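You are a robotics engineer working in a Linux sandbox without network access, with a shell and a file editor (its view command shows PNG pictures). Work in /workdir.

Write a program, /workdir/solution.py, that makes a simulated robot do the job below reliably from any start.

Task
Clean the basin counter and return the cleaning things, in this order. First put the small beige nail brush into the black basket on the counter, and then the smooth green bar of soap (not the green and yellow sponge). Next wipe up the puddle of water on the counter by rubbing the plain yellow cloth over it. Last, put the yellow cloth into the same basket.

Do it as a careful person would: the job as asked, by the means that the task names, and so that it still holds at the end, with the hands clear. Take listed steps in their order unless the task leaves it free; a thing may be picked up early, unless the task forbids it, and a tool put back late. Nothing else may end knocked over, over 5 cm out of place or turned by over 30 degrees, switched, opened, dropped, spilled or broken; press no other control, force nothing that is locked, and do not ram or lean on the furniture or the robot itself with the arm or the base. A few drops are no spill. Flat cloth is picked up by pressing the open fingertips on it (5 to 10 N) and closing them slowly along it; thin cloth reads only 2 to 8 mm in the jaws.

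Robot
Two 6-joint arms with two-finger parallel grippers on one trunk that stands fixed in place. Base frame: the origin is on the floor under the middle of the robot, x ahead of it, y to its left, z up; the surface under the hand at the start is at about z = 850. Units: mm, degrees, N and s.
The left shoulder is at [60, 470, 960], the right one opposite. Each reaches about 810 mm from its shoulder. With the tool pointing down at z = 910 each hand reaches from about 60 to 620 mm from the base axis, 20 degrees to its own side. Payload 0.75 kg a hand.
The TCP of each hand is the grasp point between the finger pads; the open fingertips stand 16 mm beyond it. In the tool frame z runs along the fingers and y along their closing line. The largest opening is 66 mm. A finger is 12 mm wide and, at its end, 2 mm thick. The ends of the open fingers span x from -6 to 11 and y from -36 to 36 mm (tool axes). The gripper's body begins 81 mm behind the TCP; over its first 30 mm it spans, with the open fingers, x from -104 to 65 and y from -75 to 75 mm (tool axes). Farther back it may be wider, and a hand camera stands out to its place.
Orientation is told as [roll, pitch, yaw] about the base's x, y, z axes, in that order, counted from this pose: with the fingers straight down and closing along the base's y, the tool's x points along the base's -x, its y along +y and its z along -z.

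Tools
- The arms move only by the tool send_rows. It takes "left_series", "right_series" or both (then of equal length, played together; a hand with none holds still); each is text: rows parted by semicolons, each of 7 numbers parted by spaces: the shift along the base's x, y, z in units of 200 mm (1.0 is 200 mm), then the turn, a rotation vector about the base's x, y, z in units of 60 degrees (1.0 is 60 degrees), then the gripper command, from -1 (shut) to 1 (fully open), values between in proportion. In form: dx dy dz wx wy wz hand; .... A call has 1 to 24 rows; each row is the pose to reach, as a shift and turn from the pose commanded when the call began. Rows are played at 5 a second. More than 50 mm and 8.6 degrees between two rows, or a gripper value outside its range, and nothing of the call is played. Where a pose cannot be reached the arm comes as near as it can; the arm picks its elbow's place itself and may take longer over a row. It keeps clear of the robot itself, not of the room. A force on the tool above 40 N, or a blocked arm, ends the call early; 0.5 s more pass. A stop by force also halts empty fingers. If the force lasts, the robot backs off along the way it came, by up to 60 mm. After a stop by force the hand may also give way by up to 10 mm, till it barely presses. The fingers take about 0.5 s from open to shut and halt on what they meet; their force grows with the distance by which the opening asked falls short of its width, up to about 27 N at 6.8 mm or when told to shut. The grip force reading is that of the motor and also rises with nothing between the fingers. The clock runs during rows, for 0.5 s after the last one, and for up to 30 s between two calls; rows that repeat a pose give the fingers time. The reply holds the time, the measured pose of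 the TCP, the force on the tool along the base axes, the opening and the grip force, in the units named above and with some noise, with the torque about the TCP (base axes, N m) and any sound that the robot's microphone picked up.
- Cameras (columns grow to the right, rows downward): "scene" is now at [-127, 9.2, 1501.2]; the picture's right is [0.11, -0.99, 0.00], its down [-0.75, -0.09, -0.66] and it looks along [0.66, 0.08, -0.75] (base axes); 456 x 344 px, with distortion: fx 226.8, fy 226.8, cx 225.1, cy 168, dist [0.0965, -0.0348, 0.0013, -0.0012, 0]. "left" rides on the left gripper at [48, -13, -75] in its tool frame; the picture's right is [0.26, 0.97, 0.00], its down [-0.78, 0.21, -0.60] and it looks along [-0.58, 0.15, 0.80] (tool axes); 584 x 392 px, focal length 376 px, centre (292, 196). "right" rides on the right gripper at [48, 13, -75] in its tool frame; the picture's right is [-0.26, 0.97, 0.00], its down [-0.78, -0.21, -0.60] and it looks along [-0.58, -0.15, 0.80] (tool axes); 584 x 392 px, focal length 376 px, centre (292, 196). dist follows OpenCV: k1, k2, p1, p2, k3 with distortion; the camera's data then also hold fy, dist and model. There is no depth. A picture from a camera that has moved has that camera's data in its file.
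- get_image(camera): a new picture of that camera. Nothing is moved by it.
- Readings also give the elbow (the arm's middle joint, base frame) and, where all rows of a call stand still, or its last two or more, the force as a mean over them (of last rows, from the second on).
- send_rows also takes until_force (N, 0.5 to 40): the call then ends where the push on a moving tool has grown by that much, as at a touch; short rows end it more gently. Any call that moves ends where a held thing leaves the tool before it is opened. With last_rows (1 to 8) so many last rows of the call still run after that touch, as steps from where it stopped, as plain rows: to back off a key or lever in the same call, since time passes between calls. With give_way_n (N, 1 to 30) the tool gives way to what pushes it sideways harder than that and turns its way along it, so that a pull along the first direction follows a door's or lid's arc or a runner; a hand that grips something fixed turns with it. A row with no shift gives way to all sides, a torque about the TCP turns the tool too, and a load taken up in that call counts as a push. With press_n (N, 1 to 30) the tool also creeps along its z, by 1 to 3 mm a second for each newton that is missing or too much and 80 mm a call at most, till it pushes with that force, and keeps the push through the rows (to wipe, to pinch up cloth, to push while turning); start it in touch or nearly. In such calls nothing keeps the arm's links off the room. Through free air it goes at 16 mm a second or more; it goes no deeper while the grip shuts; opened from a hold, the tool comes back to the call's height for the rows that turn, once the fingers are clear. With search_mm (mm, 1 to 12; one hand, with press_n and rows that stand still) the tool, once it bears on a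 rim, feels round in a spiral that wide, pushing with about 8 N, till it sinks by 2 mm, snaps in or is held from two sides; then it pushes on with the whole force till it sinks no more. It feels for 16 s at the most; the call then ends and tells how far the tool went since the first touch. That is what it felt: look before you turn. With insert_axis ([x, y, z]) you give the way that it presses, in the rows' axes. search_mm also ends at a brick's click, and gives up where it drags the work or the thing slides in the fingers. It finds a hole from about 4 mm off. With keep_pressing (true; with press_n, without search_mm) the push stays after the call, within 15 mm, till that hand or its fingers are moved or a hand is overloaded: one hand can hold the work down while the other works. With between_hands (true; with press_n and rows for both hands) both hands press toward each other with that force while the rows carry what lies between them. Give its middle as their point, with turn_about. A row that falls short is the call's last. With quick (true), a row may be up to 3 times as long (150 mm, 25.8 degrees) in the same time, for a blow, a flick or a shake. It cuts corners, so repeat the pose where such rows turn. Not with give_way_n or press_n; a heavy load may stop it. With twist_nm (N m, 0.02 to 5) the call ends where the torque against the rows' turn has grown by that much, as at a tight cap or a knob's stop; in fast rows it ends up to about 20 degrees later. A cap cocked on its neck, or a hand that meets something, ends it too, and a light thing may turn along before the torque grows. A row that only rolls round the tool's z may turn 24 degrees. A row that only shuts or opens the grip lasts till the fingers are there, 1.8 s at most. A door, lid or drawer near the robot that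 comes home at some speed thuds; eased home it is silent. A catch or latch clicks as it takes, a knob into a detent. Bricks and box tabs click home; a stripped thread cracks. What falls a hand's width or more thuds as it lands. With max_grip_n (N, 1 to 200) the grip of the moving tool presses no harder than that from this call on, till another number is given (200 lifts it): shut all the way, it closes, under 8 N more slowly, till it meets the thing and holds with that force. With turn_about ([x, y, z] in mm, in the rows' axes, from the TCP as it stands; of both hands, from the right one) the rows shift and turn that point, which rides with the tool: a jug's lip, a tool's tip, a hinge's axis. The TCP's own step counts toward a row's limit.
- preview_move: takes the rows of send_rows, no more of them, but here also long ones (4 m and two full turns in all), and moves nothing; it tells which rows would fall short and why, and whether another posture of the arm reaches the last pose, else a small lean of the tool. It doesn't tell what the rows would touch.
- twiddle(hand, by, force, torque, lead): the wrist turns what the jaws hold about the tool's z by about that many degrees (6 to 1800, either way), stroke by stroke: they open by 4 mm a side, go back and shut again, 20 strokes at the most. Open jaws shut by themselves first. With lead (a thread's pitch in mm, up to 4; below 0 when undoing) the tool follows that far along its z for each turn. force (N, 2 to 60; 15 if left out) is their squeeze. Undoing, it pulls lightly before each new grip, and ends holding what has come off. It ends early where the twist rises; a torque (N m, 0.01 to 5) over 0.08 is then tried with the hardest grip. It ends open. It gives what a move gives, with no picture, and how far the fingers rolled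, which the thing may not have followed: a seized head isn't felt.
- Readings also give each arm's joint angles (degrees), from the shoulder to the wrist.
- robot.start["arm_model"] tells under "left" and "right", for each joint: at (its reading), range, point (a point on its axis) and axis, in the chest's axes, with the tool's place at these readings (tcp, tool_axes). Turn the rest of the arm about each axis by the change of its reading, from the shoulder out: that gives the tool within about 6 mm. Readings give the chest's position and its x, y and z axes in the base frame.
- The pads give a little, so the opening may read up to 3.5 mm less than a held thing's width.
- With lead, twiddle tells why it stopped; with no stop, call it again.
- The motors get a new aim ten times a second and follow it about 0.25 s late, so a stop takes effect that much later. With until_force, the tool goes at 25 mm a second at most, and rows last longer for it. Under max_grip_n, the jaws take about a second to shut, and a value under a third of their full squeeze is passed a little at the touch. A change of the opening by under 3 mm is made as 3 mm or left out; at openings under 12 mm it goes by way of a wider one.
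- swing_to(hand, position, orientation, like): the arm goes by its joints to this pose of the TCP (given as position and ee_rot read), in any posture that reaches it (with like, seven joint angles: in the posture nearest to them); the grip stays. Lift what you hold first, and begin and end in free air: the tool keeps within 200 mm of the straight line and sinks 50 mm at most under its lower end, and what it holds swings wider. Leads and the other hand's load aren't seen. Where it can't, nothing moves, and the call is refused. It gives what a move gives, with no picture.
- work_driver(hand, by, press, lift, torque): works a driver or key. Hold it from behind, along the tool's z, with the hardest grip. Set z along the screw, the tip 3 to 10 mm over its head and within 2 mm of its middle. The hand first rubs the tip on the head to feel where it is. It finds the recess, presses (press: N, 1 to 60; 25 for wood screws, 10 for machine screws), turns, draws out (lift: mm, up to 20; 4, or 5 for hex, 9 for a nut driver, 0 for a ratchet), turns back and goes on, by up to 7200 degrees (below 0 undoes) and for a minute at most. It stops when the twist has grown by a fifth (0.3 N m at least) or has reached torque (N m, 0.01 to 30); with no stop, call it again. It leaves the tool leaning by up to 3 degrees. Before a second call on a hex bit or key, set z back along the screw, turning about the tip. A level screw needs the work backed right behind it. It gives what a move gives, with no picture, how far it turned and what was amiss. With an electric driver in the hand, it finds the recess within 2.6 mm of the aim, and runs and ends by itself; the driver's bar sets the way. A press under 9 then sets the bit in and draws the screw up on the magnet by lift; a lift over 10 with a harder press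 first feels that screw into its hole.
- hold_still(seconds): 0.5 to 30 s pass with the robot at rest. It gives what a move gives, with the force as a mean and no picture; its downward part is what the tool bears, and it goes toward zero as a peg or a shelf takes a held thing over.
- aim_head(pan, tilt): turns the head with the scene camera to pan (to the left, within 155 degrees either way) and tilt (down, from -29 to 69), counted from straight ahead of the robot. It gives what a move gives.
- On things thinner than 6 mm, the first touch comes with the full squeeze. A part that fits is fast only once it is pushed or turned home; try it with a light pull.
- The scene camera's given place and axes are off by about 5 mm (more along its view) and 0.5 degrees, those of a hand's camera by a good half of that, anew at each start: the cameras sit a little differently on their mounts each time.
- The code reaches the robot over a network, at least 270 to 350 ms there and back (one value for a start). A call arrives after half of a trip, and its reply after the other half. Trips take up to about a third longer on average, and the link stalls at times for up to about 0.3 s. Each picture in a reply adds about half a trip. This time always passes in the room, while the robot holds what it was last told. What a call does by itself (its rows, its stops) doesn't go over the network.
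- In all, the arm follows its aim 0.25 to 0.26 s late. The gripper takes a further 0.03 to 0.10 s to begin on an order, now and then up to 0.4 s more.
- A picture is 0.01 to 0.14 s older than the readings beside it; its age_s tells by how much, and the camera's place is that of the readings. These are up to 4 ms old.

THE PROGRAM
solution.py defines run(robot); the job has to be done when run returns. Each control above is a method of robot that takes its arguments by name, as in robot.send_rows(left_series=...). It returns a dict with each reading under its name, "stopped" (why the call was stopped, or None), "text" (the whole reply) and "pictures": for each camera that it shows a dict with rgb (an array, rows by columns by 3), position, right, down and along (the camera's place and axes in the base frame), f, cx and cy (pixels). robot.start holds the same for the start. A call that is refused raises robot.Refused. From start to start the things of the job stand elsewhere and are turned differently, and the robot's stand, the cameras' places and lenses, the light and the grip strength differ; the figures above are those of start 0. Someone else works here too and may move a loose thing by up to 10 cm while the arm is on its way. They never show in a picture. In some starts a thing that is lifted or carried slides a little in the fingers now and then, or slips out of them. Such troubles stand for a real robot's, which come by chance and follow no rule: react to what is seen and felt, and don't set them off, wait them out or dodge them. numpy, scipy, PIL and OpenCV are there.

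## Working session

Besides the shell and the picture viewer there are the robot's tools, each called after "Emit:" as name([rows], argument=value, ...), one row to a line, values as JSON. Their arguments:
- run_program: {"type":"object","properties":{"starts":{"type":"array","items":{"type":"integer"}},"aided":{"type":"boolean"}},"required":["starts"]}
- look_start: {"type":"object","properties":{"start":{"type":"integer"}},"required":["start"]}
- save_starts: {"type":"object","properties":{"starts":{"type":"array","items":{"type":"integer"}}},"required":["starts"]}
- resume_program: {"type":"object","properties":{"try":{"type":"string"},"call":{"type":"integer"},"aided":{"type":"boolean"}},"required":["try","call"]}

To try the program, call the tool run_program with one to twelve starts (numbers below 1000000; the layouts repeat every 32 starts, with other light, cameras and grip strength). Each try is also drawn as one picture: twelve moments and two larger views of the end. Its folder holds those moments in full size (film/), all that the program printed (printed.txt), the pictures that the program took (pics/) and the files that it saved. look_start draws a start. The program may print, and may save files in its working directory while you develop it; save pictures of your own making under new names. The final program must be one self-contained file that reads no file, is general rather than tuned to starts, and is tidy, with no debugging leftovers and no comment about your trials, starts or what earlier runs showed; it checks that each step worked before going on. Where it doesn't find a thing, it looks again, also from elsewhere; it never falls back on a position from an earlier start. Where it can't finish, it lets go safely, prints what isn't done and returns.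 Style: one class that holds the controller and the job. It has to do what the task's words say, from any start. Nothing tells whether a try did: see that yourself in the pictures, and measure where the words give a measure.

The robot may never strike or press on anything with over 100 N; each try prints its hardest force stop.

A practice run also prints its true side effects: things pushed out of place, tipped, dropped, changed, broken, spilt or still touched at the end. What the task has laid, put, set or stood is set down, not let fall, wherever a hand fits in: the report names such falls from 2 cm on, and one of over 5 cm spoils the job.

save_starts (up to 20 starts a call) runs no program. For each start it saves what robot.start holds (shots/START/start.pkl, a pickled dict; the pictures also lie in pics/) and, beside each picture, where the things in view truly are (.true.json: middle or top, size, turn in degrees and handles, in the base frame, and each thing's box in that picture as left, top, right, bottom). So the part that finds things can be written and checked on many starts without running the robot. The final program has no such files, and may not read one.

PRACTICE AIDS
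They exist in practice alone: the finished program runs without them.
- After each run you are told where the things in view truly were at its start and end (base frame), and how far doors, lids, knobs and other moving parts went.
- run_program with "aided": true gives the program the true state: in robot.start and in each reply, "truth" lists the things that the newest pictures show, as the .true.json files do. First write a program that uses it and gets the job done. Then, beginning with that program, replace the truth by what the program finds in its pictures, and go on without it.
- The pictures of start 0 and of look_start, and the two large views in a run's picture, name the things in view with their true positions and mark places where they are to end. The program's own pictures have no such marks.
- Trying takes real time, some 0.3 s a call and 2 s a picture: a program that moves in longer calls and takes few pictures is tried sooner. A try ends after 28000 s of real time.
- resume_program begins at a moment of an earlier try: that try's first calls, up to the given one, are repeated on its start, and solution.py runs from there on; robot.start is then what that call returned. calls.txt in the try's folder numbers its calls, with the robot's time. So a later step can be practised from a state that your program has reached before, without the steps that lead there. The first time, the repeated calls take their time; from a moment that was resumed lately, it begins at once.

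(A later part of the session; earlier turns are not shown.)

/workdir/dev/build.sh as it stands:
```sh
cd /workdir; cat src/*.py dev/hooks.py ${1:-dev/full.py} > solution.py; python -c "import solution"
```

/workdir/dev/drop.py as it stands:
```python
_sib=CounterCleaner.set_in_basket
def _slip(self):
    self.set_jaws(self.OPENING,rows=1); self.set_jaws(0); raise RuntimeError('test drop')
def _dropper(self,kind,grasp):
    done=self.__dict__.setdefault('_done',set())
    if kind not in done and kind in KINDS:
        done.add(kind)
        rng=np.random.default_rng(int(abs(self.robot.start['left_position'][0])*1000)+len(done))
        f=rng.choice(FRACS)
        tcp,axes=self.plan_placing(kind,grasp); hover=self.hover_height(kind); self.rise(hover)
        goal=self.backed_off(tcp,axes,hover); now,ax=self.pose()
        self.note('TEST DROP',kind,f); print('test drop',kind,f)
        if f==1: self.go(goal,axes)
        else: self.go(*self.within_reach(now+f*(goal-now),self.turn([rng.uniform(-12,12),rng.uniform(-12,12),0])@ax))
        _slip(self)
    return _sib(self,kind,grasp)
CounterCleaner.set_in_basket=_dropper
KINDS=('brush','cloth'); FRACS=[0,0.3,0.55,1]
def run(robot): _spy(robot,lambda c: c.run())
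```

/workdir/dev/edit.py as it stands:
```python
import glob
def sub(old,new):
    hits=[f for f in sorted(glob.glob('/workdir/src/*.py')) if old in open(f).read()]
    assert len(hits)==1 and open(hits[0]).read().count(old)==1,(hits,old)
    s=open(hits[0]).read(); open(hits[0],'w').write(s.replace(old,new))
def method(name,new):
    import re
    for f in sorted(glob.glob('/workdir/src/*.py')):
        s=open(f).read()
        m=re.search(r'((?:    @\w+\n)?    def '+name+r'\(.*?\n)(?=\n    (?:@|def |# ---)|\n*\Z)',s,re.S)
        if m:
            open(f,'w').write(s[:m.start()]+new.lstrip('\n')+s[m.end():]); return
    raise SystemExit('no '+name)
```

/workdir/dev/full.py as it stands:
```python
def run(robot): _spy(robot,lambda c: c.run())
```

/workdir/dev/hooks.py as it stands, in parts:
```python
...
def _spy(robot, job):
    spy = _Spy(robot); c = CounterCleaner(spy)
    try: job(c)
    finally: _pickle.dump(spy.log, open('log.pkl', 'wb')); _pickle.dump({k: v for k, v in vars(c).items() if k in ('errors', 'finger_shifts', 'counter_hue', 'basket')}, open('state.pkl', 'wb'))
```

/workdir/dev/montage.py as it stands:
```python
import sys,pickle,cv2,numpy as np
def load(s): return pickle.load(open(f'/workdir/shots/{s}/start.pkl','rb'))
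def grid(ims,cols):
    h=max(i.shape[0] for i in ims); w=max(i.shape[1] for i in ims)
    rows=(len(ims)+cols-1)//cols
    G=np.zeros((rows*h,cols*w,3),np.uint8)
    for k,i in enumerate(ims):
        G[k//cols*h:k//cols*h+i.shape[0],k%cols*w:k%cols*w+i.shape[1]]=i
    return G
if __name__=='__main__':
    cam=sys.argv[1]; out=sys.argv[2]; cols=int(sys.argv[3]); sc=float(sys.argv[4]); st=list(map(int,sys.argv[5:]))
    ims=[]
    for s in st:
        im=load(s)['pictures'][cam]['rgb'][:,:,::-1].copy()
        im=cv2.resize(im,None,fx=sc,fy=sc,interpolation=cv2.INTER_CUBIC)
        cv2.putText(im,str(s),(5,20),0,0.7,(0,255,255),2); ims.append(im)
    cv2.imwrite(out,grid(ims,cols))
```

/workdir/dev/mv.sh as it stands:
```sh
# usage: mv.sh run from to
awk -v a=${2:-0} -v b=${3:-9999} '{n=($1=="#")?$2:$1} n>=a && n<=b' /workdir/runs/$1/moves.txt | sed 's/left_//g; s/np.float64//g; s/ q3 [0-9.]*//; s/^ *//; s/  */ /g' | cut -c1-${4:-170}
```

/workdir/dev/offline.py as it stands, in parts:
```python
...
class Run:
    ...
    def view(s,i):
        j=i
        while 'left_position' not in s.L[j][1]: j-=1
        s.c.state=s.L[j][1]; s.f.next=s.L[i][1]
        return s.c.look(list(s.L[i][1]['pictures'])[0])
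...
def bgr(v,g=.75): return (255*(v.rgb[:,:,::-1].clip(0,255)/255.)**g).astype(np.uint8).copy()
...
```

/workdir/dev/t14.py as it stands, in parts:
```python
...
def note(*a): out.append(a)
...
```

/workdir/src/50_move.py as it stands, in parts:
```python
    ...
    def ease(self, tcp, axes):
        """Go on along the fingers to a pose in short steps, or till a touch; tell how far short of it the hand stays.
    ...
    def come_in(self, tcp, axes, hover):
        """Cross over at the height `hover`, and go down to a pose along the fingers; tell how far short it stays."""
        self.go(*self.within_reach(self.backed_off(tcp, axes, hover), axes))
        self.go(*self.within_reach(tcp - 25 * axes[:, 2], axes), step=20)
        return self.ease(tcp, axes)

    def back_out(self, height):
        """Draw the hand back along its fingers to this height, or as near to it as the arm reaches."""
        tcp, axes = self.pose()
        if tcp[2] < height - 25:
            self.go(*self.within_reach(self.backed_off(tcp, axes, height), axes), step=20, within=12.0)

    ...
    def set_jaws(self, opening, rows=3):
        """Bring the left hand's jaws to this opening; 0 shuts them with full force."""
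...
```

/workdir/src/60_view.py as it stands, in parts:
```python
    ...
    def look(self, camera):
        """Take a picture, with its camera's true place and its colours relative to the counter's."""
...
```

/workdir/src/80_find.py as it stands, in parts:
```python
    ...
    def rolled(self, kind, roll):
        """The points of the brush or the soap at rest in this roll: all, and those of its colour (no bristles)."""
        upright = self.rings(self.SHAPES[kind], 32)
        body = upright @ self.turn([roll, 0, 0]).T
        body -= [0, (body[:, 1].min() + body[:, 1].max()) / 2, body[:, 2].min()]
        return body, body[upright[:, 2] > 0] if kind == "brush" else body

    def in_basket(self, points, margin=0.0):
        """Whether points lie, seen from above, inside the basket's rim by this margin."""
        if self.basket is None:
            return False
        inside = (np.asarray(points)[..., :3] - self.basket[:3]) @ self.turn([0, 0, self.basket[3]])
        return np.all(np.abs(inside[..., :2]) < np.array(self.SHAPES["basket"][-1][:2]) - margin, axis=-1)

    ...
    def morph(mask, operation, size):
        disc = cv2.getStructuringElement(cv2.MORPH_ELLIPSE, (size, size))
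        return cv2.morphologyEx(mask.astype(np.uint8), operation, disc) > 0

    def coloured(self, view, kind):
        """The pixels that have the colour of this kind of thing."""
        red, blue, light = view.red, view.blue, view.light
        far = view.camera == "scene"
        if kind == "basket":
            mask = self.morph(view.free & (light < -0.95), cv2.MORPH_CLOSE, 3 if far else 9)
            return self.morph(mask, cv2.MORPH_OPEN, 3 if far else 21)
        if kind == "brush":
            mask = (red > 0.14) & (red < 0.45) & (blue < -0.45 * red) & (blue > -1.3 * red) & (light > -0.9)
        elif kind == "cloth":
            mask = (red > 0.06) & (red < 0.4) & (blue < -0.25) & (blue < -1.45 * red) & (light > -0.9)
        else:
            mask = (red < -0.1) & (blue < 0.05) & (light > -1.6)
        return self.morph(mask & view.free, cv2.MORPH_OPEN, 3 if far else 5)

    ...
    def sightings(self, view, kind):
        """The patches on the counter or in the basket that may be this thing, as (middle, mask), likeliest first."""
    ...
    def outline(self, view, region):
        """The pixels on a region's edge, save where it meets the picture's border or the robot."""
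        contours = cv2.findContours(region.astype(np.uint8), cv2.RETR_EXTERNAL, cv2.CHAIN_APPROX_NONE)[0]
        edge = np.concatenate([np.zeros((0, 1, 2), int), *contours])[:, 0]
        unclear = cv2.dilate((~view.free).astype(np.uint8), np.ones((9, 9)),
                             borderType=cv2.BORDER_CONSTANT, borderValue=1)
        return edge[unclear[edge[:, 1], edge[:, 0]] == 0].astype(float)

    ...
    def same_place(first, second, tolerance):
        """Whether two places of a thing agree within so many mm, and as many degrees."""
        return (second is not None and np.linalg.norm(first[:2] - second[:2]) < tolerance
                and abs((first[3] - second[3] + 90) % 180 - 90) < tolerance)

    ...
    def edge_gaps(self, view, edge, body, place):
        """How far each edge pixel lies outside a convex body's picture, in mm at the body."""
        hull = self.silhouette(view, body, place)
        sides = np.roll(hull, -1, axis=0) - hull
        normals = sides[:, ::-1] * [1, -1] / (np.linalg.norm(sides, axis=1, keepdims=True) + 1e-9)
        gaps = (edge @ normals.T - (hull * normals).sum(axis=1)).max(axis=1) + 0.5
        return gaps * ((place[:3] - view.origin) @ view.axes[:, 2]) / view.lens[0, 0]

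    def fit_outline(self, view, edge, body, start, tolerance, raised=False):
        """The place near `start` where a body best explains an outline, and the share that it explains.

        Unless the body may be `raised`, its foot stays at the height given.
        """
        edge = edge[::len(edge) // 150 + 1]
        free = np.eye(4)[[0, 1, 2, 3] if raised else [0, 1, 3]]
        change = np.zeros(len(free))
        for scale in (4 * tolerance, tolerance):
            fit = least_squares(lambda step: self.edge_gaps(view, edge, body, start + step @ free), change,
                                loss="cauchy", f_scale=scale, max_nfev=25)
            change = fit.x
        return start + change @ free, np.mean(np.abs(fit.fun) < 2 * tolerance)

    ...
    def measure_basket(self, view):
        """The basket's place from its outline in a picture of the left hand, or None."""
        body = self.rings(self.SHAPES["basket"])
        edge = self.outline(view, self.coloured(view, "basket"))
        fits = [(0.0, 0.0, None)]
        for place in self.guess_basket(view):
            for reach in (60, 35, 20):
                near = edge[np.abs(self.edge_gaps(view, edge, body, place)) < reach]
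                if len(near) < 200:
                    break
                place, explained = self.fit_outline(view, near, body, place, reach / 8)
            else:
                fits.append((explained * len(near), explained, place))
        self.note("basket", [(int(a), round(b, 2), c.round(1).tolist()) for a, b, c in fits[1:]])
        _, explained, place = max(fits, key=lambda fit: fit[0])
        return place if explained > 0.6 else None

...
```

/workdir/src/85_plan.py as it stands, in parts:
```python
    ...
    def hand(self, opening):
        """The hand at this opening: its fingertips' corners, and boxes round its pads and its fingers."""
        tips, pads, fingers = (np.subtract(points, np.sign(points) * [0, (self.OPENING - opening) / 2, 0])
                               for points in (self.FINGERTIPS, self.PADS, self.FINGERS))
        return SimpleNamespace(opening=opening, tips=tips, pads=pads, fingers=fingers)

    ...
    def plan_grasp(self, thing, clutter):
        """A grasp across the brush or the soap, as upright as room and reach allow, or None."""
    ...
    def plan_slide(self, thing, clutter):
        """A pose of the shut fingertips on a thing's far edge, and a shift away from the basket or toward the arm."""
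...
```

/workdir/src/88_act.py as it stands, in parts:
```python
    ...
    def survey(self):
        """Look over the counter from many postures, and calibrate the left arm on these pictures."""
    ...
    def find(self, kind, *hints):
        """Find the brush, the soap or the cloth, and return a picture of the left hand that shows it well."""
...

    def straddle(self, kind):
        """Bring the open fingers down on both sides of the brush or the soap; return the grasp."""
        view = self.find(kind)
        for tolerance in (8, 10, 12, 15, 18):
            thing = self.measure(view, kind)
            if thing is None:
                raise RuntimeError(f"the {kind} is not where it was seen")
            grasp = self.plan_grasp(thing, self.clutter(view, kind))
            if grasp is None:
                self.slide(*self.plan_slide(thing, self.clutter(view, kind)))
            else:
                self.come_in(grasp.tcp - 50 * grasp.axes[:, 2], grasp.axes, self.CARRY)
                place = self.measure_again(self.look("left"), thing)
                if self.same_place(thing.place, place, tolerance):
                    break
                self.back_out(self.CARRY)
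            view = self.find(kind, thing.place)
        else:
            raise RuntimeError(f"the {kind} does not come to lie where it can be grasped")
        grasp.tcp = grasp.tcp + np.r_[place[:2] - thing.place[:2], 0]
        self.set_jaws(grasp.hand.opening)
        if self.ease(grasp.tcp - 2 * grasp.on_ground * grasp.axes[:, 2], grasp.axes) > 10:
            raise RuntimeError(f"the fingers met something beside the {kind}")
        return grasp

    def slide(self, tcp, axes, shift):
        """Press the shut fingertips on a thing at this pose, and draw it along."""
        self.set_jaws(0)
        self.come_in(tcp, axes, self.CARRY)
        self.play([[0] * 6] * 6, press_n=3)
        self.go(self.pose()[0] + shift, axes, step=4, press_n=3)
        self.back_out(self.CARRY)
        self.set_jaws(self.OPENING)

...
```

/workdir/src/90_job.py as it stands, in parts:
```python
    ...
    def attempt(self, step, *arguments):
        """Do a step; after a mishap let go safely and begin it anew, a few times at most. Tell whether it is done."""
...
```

View /workdir/dev/m2.png

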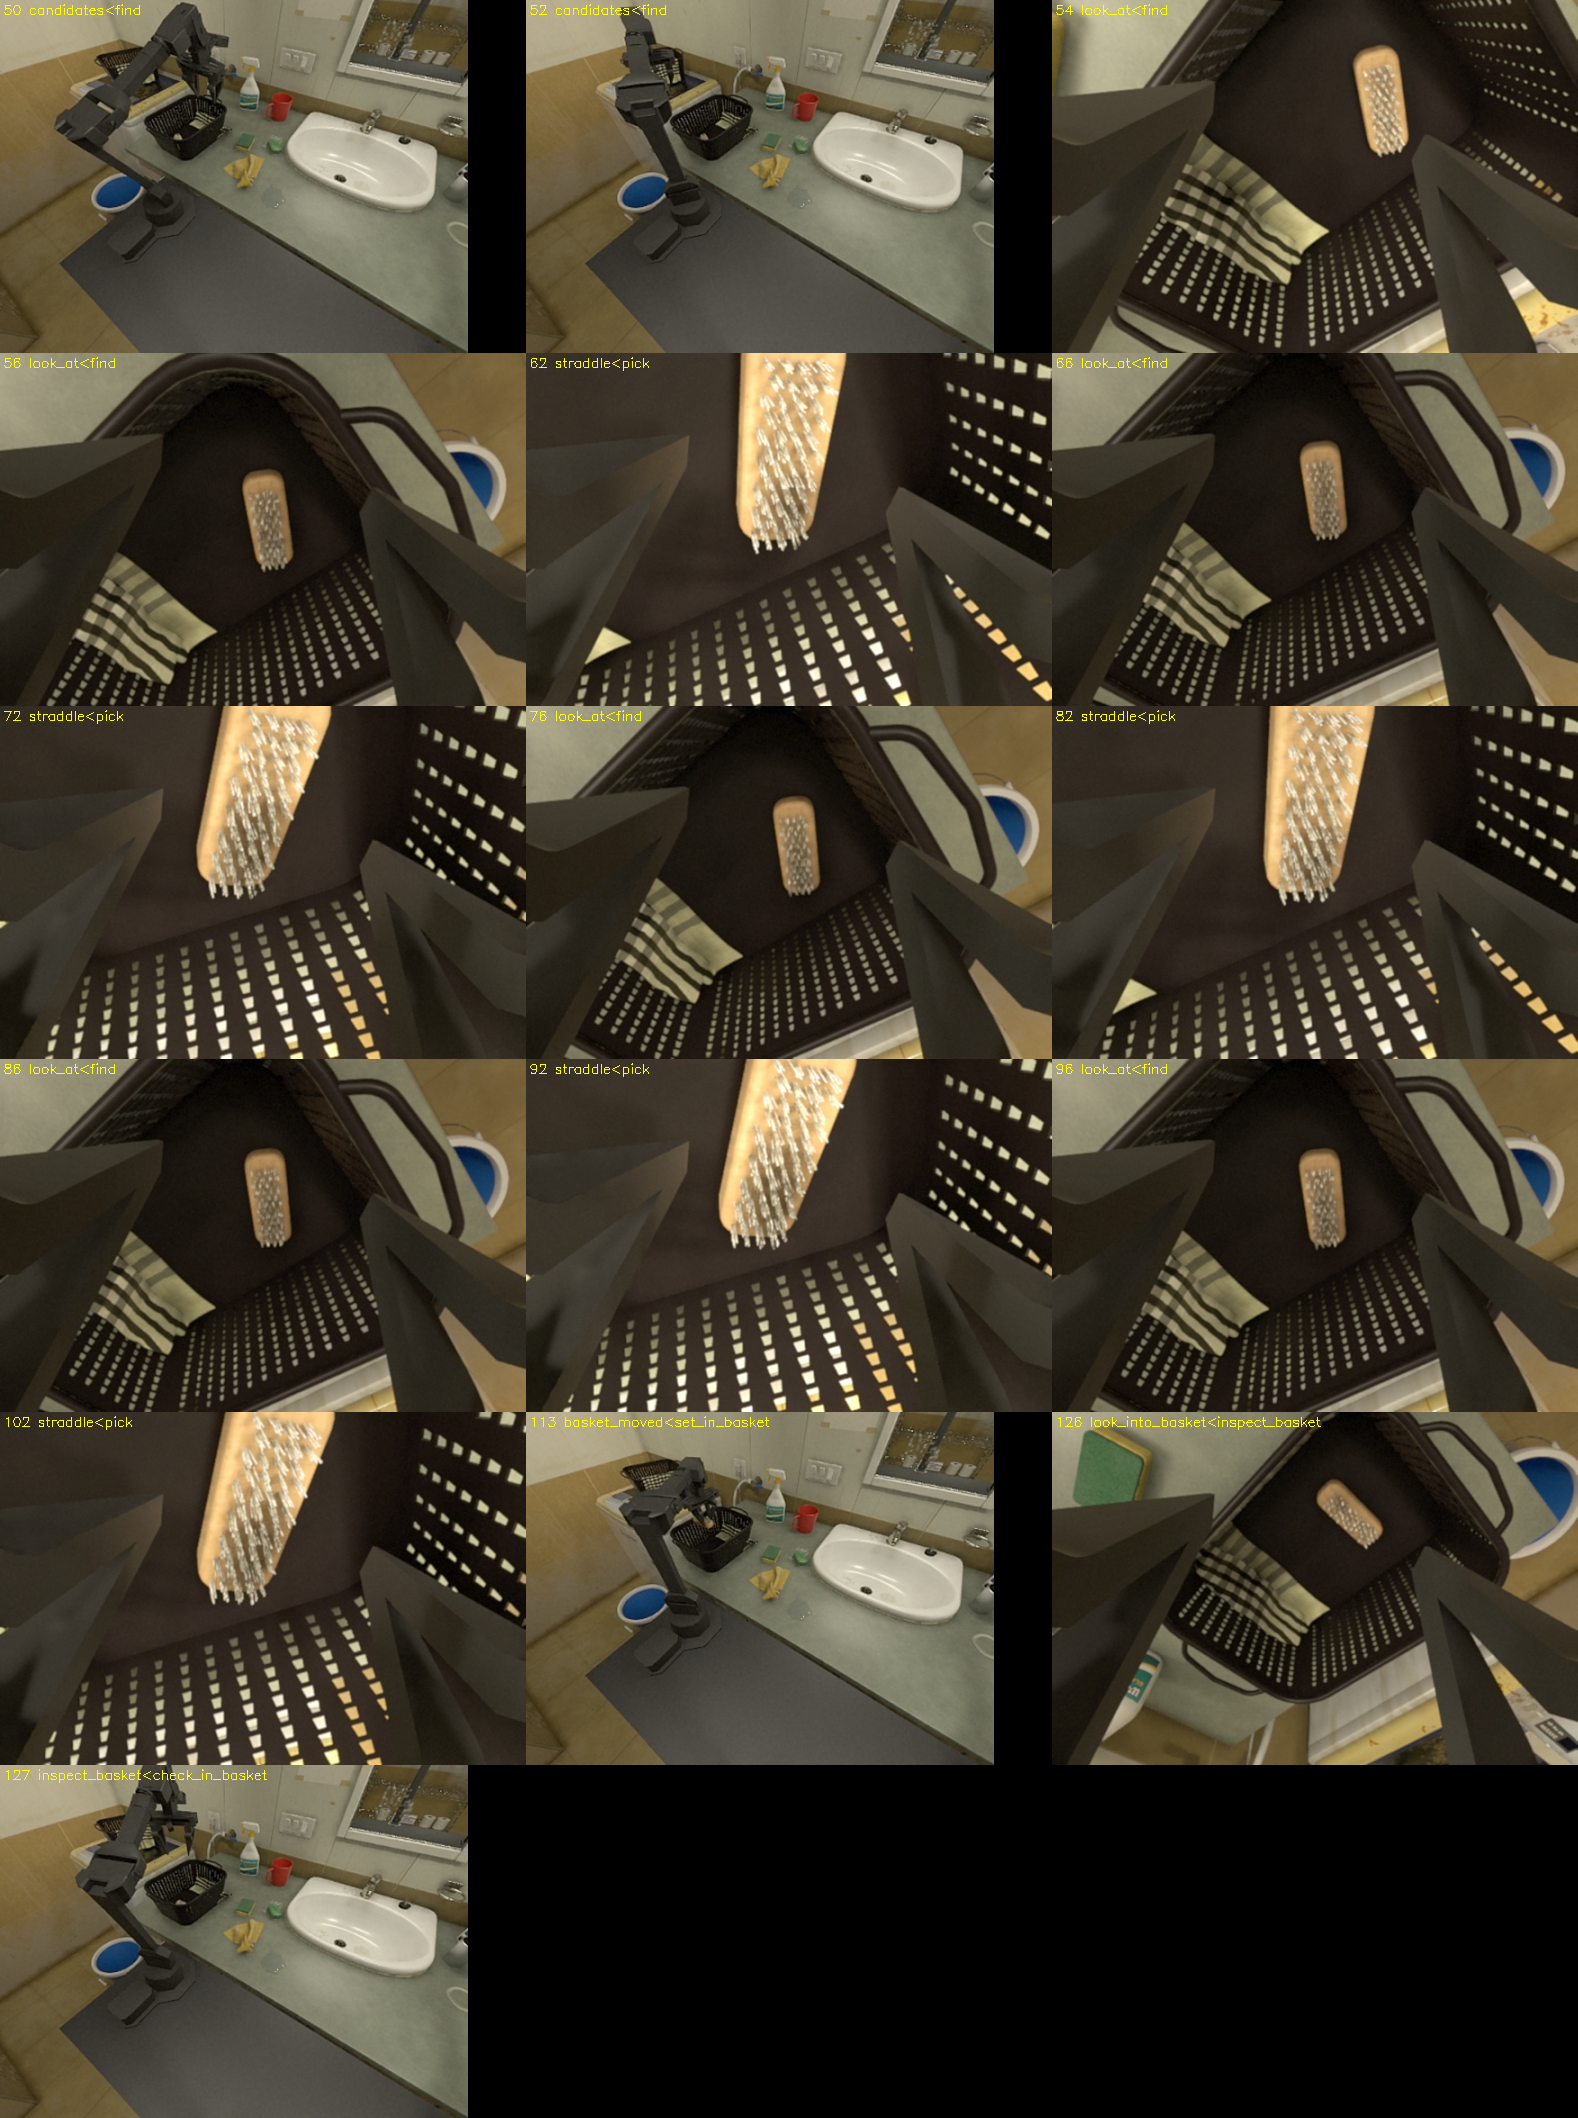

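View /workdir/dev/m1.png

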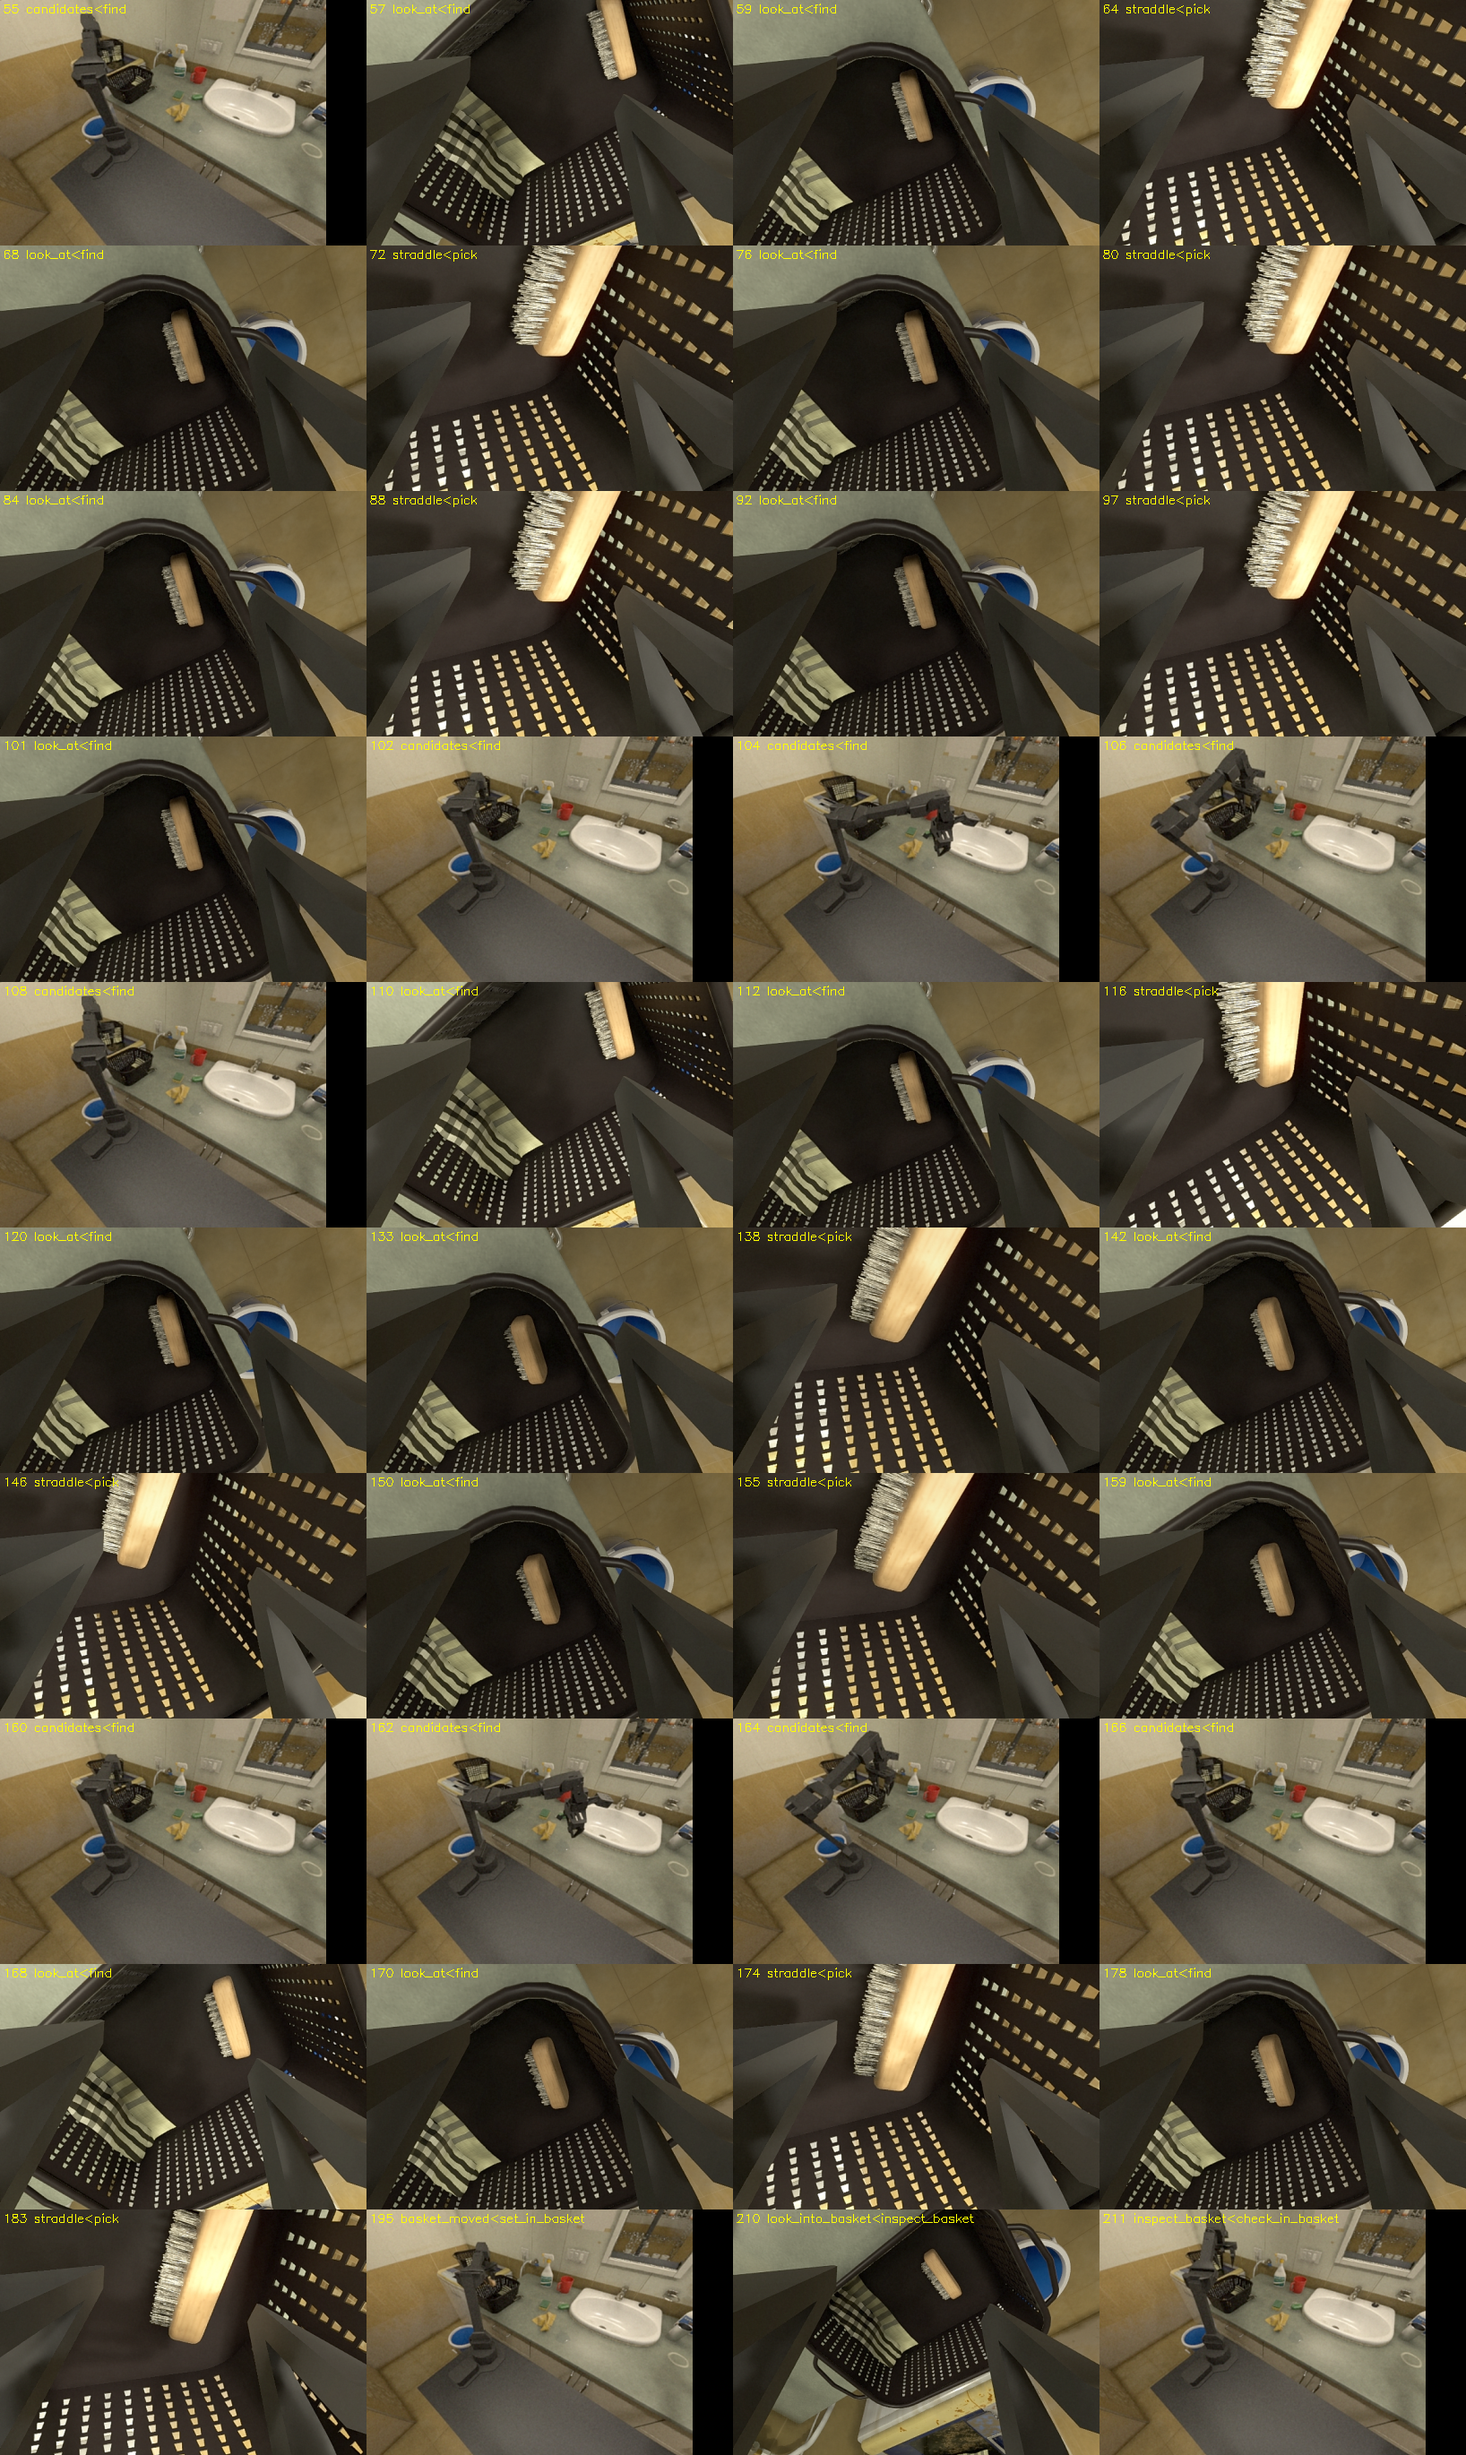

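```bash
cd /workdir; for r in 016_start14 019_start14; do grep "#" runs/$r/moves.txt | grep "soap\|chosen\|MISHAP" | cut -c1-150 | sed 's/np.float64//g' | head -24; echo; done
```

```text
   # 28 chosen [467.1 423.7 873. ] [  0.   0. -86.] room [82.] reach 502.0 cost 3.1
   # 42 chosen [416.3 690.  877. ] [ 0.  0. 83.] room [24.] reach 509.0 cost -10.5
   # 65 measure soap [597.8 237.1 850.   50.7] 1.0 245
   # 65 chosen [594.7 236.8 877.1] [-10. -10.  51.] room [200.] reach 579.0 cost 8.4
   # 70 measure soap [598.3 236.5 850.   50.5] 1.0 436
   # 77 MISHAP a move was stopped (stopped in row 7 (left hand): the held thing left the tool; the commanded pose is now the measured one)
   # 82 measure soap [585.3 240.4 850.   51. ] 0.95 252
   # 82 chosen [583.1 240.9 876.4] [-10.  -5.  51.] room [200.] reach 576.0 cost 7.0
   # 89 measure soap [585.7 239.5 850.   51.3] 1.0 441
   # 97 chosen [489.9 716.4 883.5] [  0. -10.  -7.] room [28.] reach 530.0 cost 2.7
   # 102 MISHAP a move was stopped (stopped in row 8 (left hand): the held thing left the tool; the commanded pose is now the measured one)
   # 110 measure soap [483.5 717.  854.   -7.8] 0.48 258
   # 110 chosen [483.5 717.  873.5] [ 0.  0. -8.] room [27.] reach 570.0 cost 0.2
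   # 116 measure soap [502.3 723.  854.   -8.7] 0.46 513
   # 119 measure soap [485.9 728.  854.   -9.3] 0.38 251
   # 119 chosen [485.8 727.4 876.6] [ 5.  0. -9.] room [22.] reach 558.0 cost 1.2
   # 125 measure soap [502.2 723.  854.   -8.8] 0.48 496
   # 129 measure soap [486.5 727.8 854.  168.8] 0.36 250
   # 129 chosen [486.4 727.2 876.6] [  5.   0. -11.] room [22.] reach 557.0 cost 1.3
   # 135 measure soap [502.6 722.4 854.  171.2] 0.49 496
   # 139 measure soap [492.4 726.6 854.   -8.8] 0.44 248
   # 139 chosen [492.3 725.9 876.6] [ 5.  0. -9.] room [23.] reach 562.0 cost 1.2
   # 145 measure soap [501.4 723.1 854.   -9. ] 0.54 474
   # 153 chosen [489.9 716.4 876.6] [ 0.  0. -7.] room [25.] reach 574.0 cost 3.1

   # 28 chosen [466.9 423.4 873. ] [  0.   0. -86.] room [82.] reach 445.0 cost 3.1
   # 42 chosen [415.5 689.2 877. ] [ 0.  0. 83.] room [24.] reach 508.0 cost -10.5
   # 64 measure soap (array([596.9, 237.1, 850. ,  50.4]), 0) 1.0 243
   # 64 chosen [595.6 236.2 870.7] [ -4. -15.  50.] room [200.] reach 576.0 cost 6.9
   # 77 MISHAP a move was stopped (stopped in row 9 (left hand): the held thing left the tool; the commanded pose is now the measured one)
   # 82 measure soap (array([575.4, 227.2, 850. ,  49.9]), 0) 1.0 265
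   # 82 chosen [579.4 232.4 869.4] [-4. -5. 50.] room [200.] reach 574.0 cost 6.3
   # 96 chosen [496.4 690.2 877. ] [  0. -10.  -8.] room [26.] reach 522.0 cost 9.5
   # 125 chosen [423.4 279.9 870. ] [0. 0. 0.] room [200.] reach 502.0 cost 4.4
   # 162 chosen [467.7 706.4 908.2] [  0. -10.  -8.] room [40.] reach 572.0 cost 2.2
```

```bash
cd /workdir; cat > dev/t21.py <<'EOF'
from offline import *
ims=[]
for d,idx in (('021_start33',(56,62,72)),('021_start37',(59,64,138)),('016_start14',(110,116,145))):
    r=Run('/workdir/runs/'+d)
    for i in idx:
        v=r.view(i); kind='soap' if '14' in d else 'brush'
        m=r.c.coloured(v,kind); im=bgr(v,1)
        cs=cv2.findContours(m.astype(np.uint8),cv2.RETR_LIST,cv2.CHAIN_APPROX_NONE)[0]
        cv2.drawContours(im,cs,-1,(255,0,0),1)
        sat=(v.rgb.max(2)>246)
        print(d,i,'sat',sat.sum(),[np.percentile(a[sat],[5,50,95]).round(2).tolist() for a in (v.red,v.blue,v.light)] if sat.sum()>50 else '', 'mask',[np.percentile(a[m],[5,50,95]).round(2).tolist() for a in (v.red,v.blue,v.light)])
        ims.append(im[:300,80:500])
cv2.imwrite('/workdir/dev/m1.png',grid(ims,3))
EOF
python dev/t21.py
```

```text
021_start33 56 sat 0  mask [[0.19, 0.28, 0.3], [-0.31, -0.25, -0.11], [-0.72, -0.2, 0.06]]
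021_start33 62 sat 8046 [[-0.02, 0.13, 0.24], [-0.31, -0.2, 0.17], [0.28, 0.39, 0.55]] mask [[0.17, 0.23, 0.28], [-0.26, -0.22, -0.1], [-0.51, 0.12, 0.34]]
021_start33 72 sat 5071 [[-0.03, 0.15, 0.24], [-0.24, -0.18, 0.16], [0.32, 0.42, 0.59]] mask [[0.16, 0.24, 0.28], [-0.27, -0.22, -0.11], [-0.66, 0.15, 0.39]]
021_start37 59 sat 2  mask [[0.16, 0.29, 0.3], [-0.32, -0.27, -0.12], [-0.76, -0.19, 0.01]]
021_start37 64 sat 11368 [[0.01, 0.06, 0.2], [-0.24, -0.12, 0.18], [-0.08, 0.18, 0.28]] mask [[0.15, 0.26, 0.3], [-0.3, -0.25, -0.12], [-0.71, -0.19, 0.12]]
021_start37 138 sat 2223 [[0.0, 0.06, 0.16], [-0.18, -0.09, 0.21], [0.4, 0.71, 0.82]] mask [[0.15, 0.23, 0.29], [-0.3, -0.23, -0.12], [-0.36, 0.46, 0.66]]
016_start14 110 sat 0  mask [[-0.55, -0.37, -0.21], [-0.45, -0.32, -0.17], [-1.02, -0.18, 0.11]]
016_start14 116 sat 0  mask [[-0.55, -0.39, -0.17], [-0.48, -0.33, -0.12], [-0.94, -0.33, -0.03]]
016_start14 145 sat 21  mask [[-0.54, -0.4, -0.19], [-0.47, -0.33, -0.15], [-0.82, -0.23, 0.02]]
```

View /workdir/dev/m1.png

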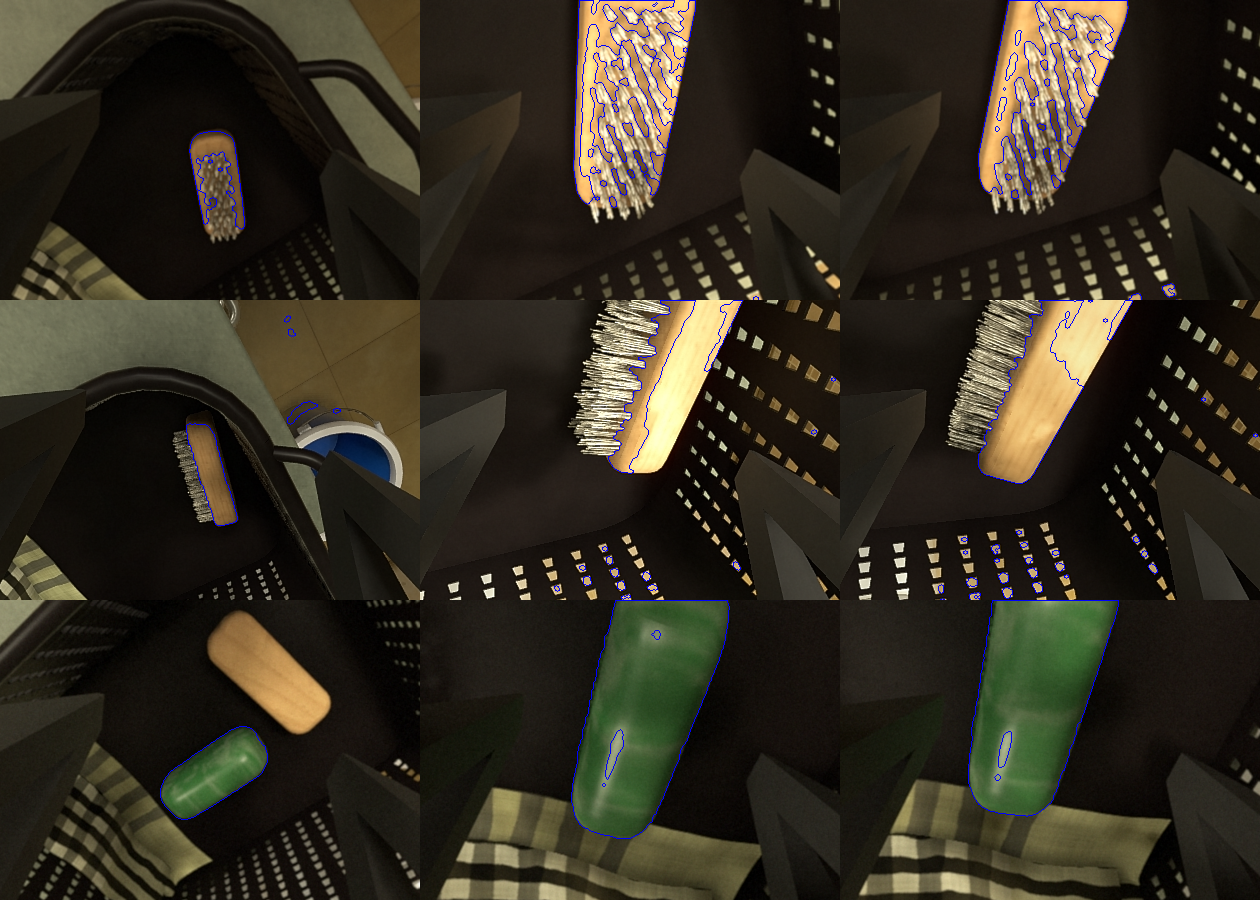

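```bash
cd /workdir/dev; cat > e22.py <<'EOF'
from edit import *
sub('''            mask = (red > 0.14) & (red < 0.45) & (blue < -0.45 * red) & (blue > -1.3 * red) & (light > -0.9)
''','''            mask = (red > 0.14) & (red < 0.45) & (blue < -0.45 * red) & (blue > -1.3 * red) & (light > -0.9)
            if not far:
                # Against the black basket its wood burns out, and upturned bristles hide parts of it.
                mask |= (view.rgb[..., 0] > 246) & (red > 0) & (blue < -0.03) & (blue > -0.3)
                mask = self.morph(self.morph(mask, cv2.MORPH_OPEN, 5), cv2.MORPH_CLOSE, 11)
''')
method('fit_outline','''
    def fit_outlines(self, outlines, body, start, tolerance, raised=False):
        """The place near `start` where a body best explains (view, edge) outlines, and the share that it explains.

        Unless the body may be `raised`, its foot stays at the height given.
        """
        free = np.eye(4)[[0, 1, 2, 3] if raised else [0, 1, 3]]

        def gaps(step):
            return np.concatenate([self.edge_gaps(view, edge[::len(edge) // 150 + 1], body, start + step @ free)
                                   for view, edge in outlines])
        change = np.zeros(len(free))
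        for scale in (4 * tolerance, tolerance):
            change = least_squares(gaps, change, loss="cauchy", f_scale=scale, max_nfev=25).x
        return start + change @ free, np.mean(np.abs(gaps(change)) < 2 * tolerance)

    def outlines(self, view, kind):
        """The middles and the edges of the patches that may be the brush or the soap, likeliest first."""
        found = [(middle, self.outline(view, self.morph(mask, cv2.MORPH_CLOSE, 35)))
                 for middle, mask in self.sightings(view, kind)]
        return [(middle, edge) for middle, edge in found if len(edge) > 80]
''')
method('measure','''
    def measure(self, kind, view, *further_views):
        """The place and the roll of the brush or the soap in pictures of the left hand, or None."""
        further = [(other, edge) for other in further_views for _, edge in self.outlines(other, kind)[:1]]
        for middle, edge in self.outlines(view, kind):
            foot = self.TOP + self.BASKET_FLOOR * self.in_basket(middle)
            best, merit = None, 0.3
            for raised, roll, yaw in product((False, True), self.ROLLS[kind], (0, 45, 90, 135)):
                place, explained = self.fit_outlines([(view, edge), *further], self.rolled(kind, roll)[1],
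                                                     np.r_[middle[:2], foot, yaw], 1.0, raised)
                likely = explained - 0.15 * raised - 0.08 * (roll != 0)
                if likely > merit and np.linalg.norm(place[:2] - middle[:2]) < 45 and -2 < place[2] - foot < 45:
                    best, merit = SimpleNamespace(kind=kind, place=place, roll=roll), likely
                if merit > 0.9:
                    break
            self.note("measure", kind, best and (best.place.round(1).tolist(), best.roll), round(merit, 2), len(edge), len(further))
            if best:
                return best
        return None
''')
method('measure_again','''
    def measure_again(self, thing, view):
        """The place of a thing that was measured before, in a new picture, or None where it is not near there."""
        for _, edge in self.outlines(view, thing.kind):
            place, explained = self.fit_outlines([(view, edge)], self.rolled(thing.kind, thing.roll)[1], thing.place, 1.0)
            self.note("measure again", place.round(1), round(explained, 2), len(edge))
            if explained > 0.3:
                return place
        return None
''')
sub('self.fit_outline(view, near, body, place, reach / 8)','self.fit_outlines([(view, near)], body, place, reach / 8)')
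method('straddle','''
    def straddle(self, kind):
        """Bring the open fingers down on both sides of the brush or the soap; return the grasp.

        Just above the thing it is measured once more. Where that disagrees, it was moved or lies
        otherwise than thought, and it is measured anew from both pictures.
        """
        views = [self.find(kind)]
        for tolerance in (8, 10, 12, 15, 18):
            thing = self.measure(kind, *views)
            if thing is None:
                raise RuntimeError(f"the {kind} is not where it was seen")
            clutter = self.clutter(views[0], kind)
            grasp = self.plan_grasp(thing, clutter)
            if grasp is None:
                self.slide(*self.plan_slide(thing, clutter))
                views = [self.find(kind, thing.place)]
                continue
            self.come_in(grasp.tcp - 50 * grasp.axes[:, 2], grasp.axes, self.CARRY)
            close = self.look("left")
            place = self.measure_again(thing, close)
            if self.same_place(thing.place, place, tolerance):
                break
            self.back_out(self.CARRY)
            views = [self.find(kind, thing.place), close]
        else:
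            raise RuntimeError(f"the {kind} does not come to lie where it can be grasped")
        grasp.tcp = grasp.tcp + np.r_[place[:2] - thing.place[:2], 0]
        self.set_jaws(grasp.hand.opening)
        if self.ease(grasp.tcp - 2 * grasp.on_ground * grasp.axes[:, 2], grasp.axes) > 10:
            raise RuntimeError(f"the fingers met something beside the {kind}")
        return grasp
''')
EOF
python e22.py; cat > t22.py <<'EOF'
from offline import *
for d,kind,prs in (('021_start33','brush',((56,62),(66,62),(76,72),(96,102))),('021_start37','brush',((59,64),(68,72),(112,116),(133,138),(142,146),(178,183))),('016_start14','soap',((110,116),(119,125)))):
    r=Run('/workdir/runs/'+d); c=r.c; c.verbose=1; c.basket=r.st['basket']
    for a,b in prs:
        print(d,a,b); va,vb=r.view(a),r.view(b)
        t=c.measure(kind,va); c.measure_again(t,vb); t=c.measure(kind,va,vb); c.measure_again(t,vb)
EOF
python t22.py
```

```text
021_start33 56 62
   # measure brush ([371.6, 675.7, 854.0, 56.0], 180) 0.79 254 0
   # measure again [368.5 671.7 854.   55.7] 0.91 459
   # measure brush ([371.3, 675.6, 854.0, 55.9], 180) 0.8 254 1
   # measure again [368.5 671.7 854.   55.7] 0.91 459
021_start33 66 62
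   # measure brush ([368.2, 671.8, 854.0, 55.9], 0) 0.86 257 0
   # measure again [365.6 657.3 854.   57.4] 0.57 459
   # measure brush ([371.1, 675.4, 854.0, 55.7], 180) 0.83 257 1
   # measure again [368.5 671.7 854.   55.7] 0.91 459
021_start33 76 72
   # measure brush ([371.7, 675.5, 854.0, 55.9], 180) 0.79 254 0
   # measure again [371.1 675.4 854.   55.4] 0.9 452
   # measure brush ([371.4, 675.5, 854.0, 55.7], 180) 0.8 254 1
   # measure again [371.1 675.4 854.   55.4] 0.9 452
021_start33 96 102
   # measure brush ([368.1, 671.9, 854.0, 56.6], 0) 0.85 259 0
   # measure again [368.2 660.3 854.   60.2] 0.51 458
   # measure brush ([371.3, 675.4, 854.0, 55.6], 180) 0.79 259 1
   # measure again [371.5 675.7 854.   55.4] 0.84 458
021_start37 59 64
   # measure brush ([351.1, 761.8, 854.0, 74.8], 90) 0.83 237 0
   # measure again [350.5 761.3 854.   73.9] 0.6 378
   # measure brush ([350.8, 761.4, 854.0, 74.6], 90) 0.67 237 1
   # measure again [350.5 761.3 854.   73.9] 0.6 378
021_start37 68 72
   # measure brush ([369.9, 765.3, 854.0, 75.9], 270) 0.75 240 0
   # measure again [366.3 756.3 854.   74.2] 0.6 385
   # measure brush ([350.5, 761.3, 854.0, 75.2], 90) 0.65 240 1
   # measure again [350.5 760.8 854.   74.1] 0.6 385
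021_start37 112 116
   # measure brush ([353.7, 769.7, 854.0, 74.8], 90) 0.83 231 0
   # measure again [350.3 760.5 854.   74.3] 0.6 359
   # measure brush ([350.8, 761.1, 854.0, 74.6], 90) 0.66 231 1
   # measure again [350.3 760.5 854.   74.3] 0.6 359
021_start37 133 138
   # measure brush ([379.9, 771.4, 854.0, 74.5], 90) 0.59 245 0
   # measure again [382.8 765.6 854.   90. ] 0.34 401
   # measure brush ([378.0, 768.6, 854.0, 76.1], 90) 0.42 245 1
   # measure again [382.8 765.6 854.   90. ] 0.34 401
021_start37 142 146
   # measure brush ([371.6, 762.8, 888.7, 72.7], 90) 0.61 257 0
   # measure again [387.5 736.9 888.7  80.9] 0.49 326
   # measure brush ([377.2, 768.1, 854.0, 73.8], 90) 0.52 257 1
   # measure again [376.7 767.7 854.   74.4] 0.62 326
021_start37 178 183
   # measure brush ([396.6, 766.9, 854.0, 74.2], 270) 0.66 250 0
   # measure again [393.1 763.1 854.   74.5] 0.61 451
   # measure brush ([377.4, 768.5, 854.0, 73.6], 90) 0.53 250 1
   # measure again [376.8 767.6 854.   74.3] 0.61 451
016_start14 110 116
   # measure soap ([482.3, 716.1, 854.0, -9.3], 90) 0.78 257 0
   # measure again [483.5 713.8 854.   -9.1] 0.97 511
   # measure soap ([483.3, 714.2, 854.0, -9.1], 90) 0.7 257 1
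   # measure again [483.5 713.8 854.   -9.1] 0.97 511
016_start14 119 125
   # measure soap ([482.3, 716.1, 854.0, -9.2], 90) 0.82 250 0
   # measure again [483.5 714.  854.   -9.1] 1.0 496
   # measure soap ([483.4, 714.3, 854.0, -8.8], 90) 0.72 250 1
   # measure again [483.5 714.  854.   -9.1] 1.0 496
```

```bash
cd /workdir/dev; cat > t23.py <<'EOF'
from offline import *
r=Run('/workdir/runs/021_start37'); c=r.c; c.basket=r.st['basket']
for a,b,x in ((59,64,351),(68,72,351),(133,138,378),(178,183,378)):
    va,vb=r.view(a),r.view(b); o=[(v,c.outlines(v,'brush')[0][1]) for v in (va,vb)]
    print(a,b,[(roll,round(c.fit_outlines(o,c.rolled('brush',roll)[1],np.array([x,765,854,74.]),1.0)[1],2)) for roll in (45,55,65,75,82,90,100,110,125)])
EOF
python t23.py | sed 's/np.float64//g'
```

```text
59 64 [(45, (0.32)), (55, (0.26)), (65, (0.45)), (75, (0.72)), (82, (0.61)), (90, (0.75)), (100, (0.58)), (110, (0.75)), (125, (0.47))]
68 72 [(45, (0.38)), (55, (0.25)), (65, (0.36)), (75, (0.69)), (82, (0.6)), (90, (0.73)), (100, (0.61)), (110, (0.75)), (125, (0.42))]
133 138 [(45, (0.3)), (55, (0.28)), (65, (0.39)), (75, (0.41)), (82, (0.47)), (90, (0.5)), (100, (0.56)), (110, (0.59)), (125, (0.54))]
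178 183 [(45, (0.24)), (55, (0.22)), (65, (0.38)), (75, (0.59)), (82, (0.5)), (90, (0.61)), (100, (0.79)), (110, (0.43)), (125, (0.74))]
```

```bash
cd /workdir; sed -e "s/^KINDS=.*/KINDS=('brush','soap'); FRACS=[1]/" -e '/^def run/d' dev/drop.py > dev/drop2.py; cat >> dev/drop2.py <<'EOF'
def job(c):
    c.survey(); c.attempt(c.put_away,'brush') and c.attempt(c.put_away,'soap')
def run(robot): _spy(robot,job)
EOF
sh dev/build.sh dev/drop2.py
```

```text
(no output)
```

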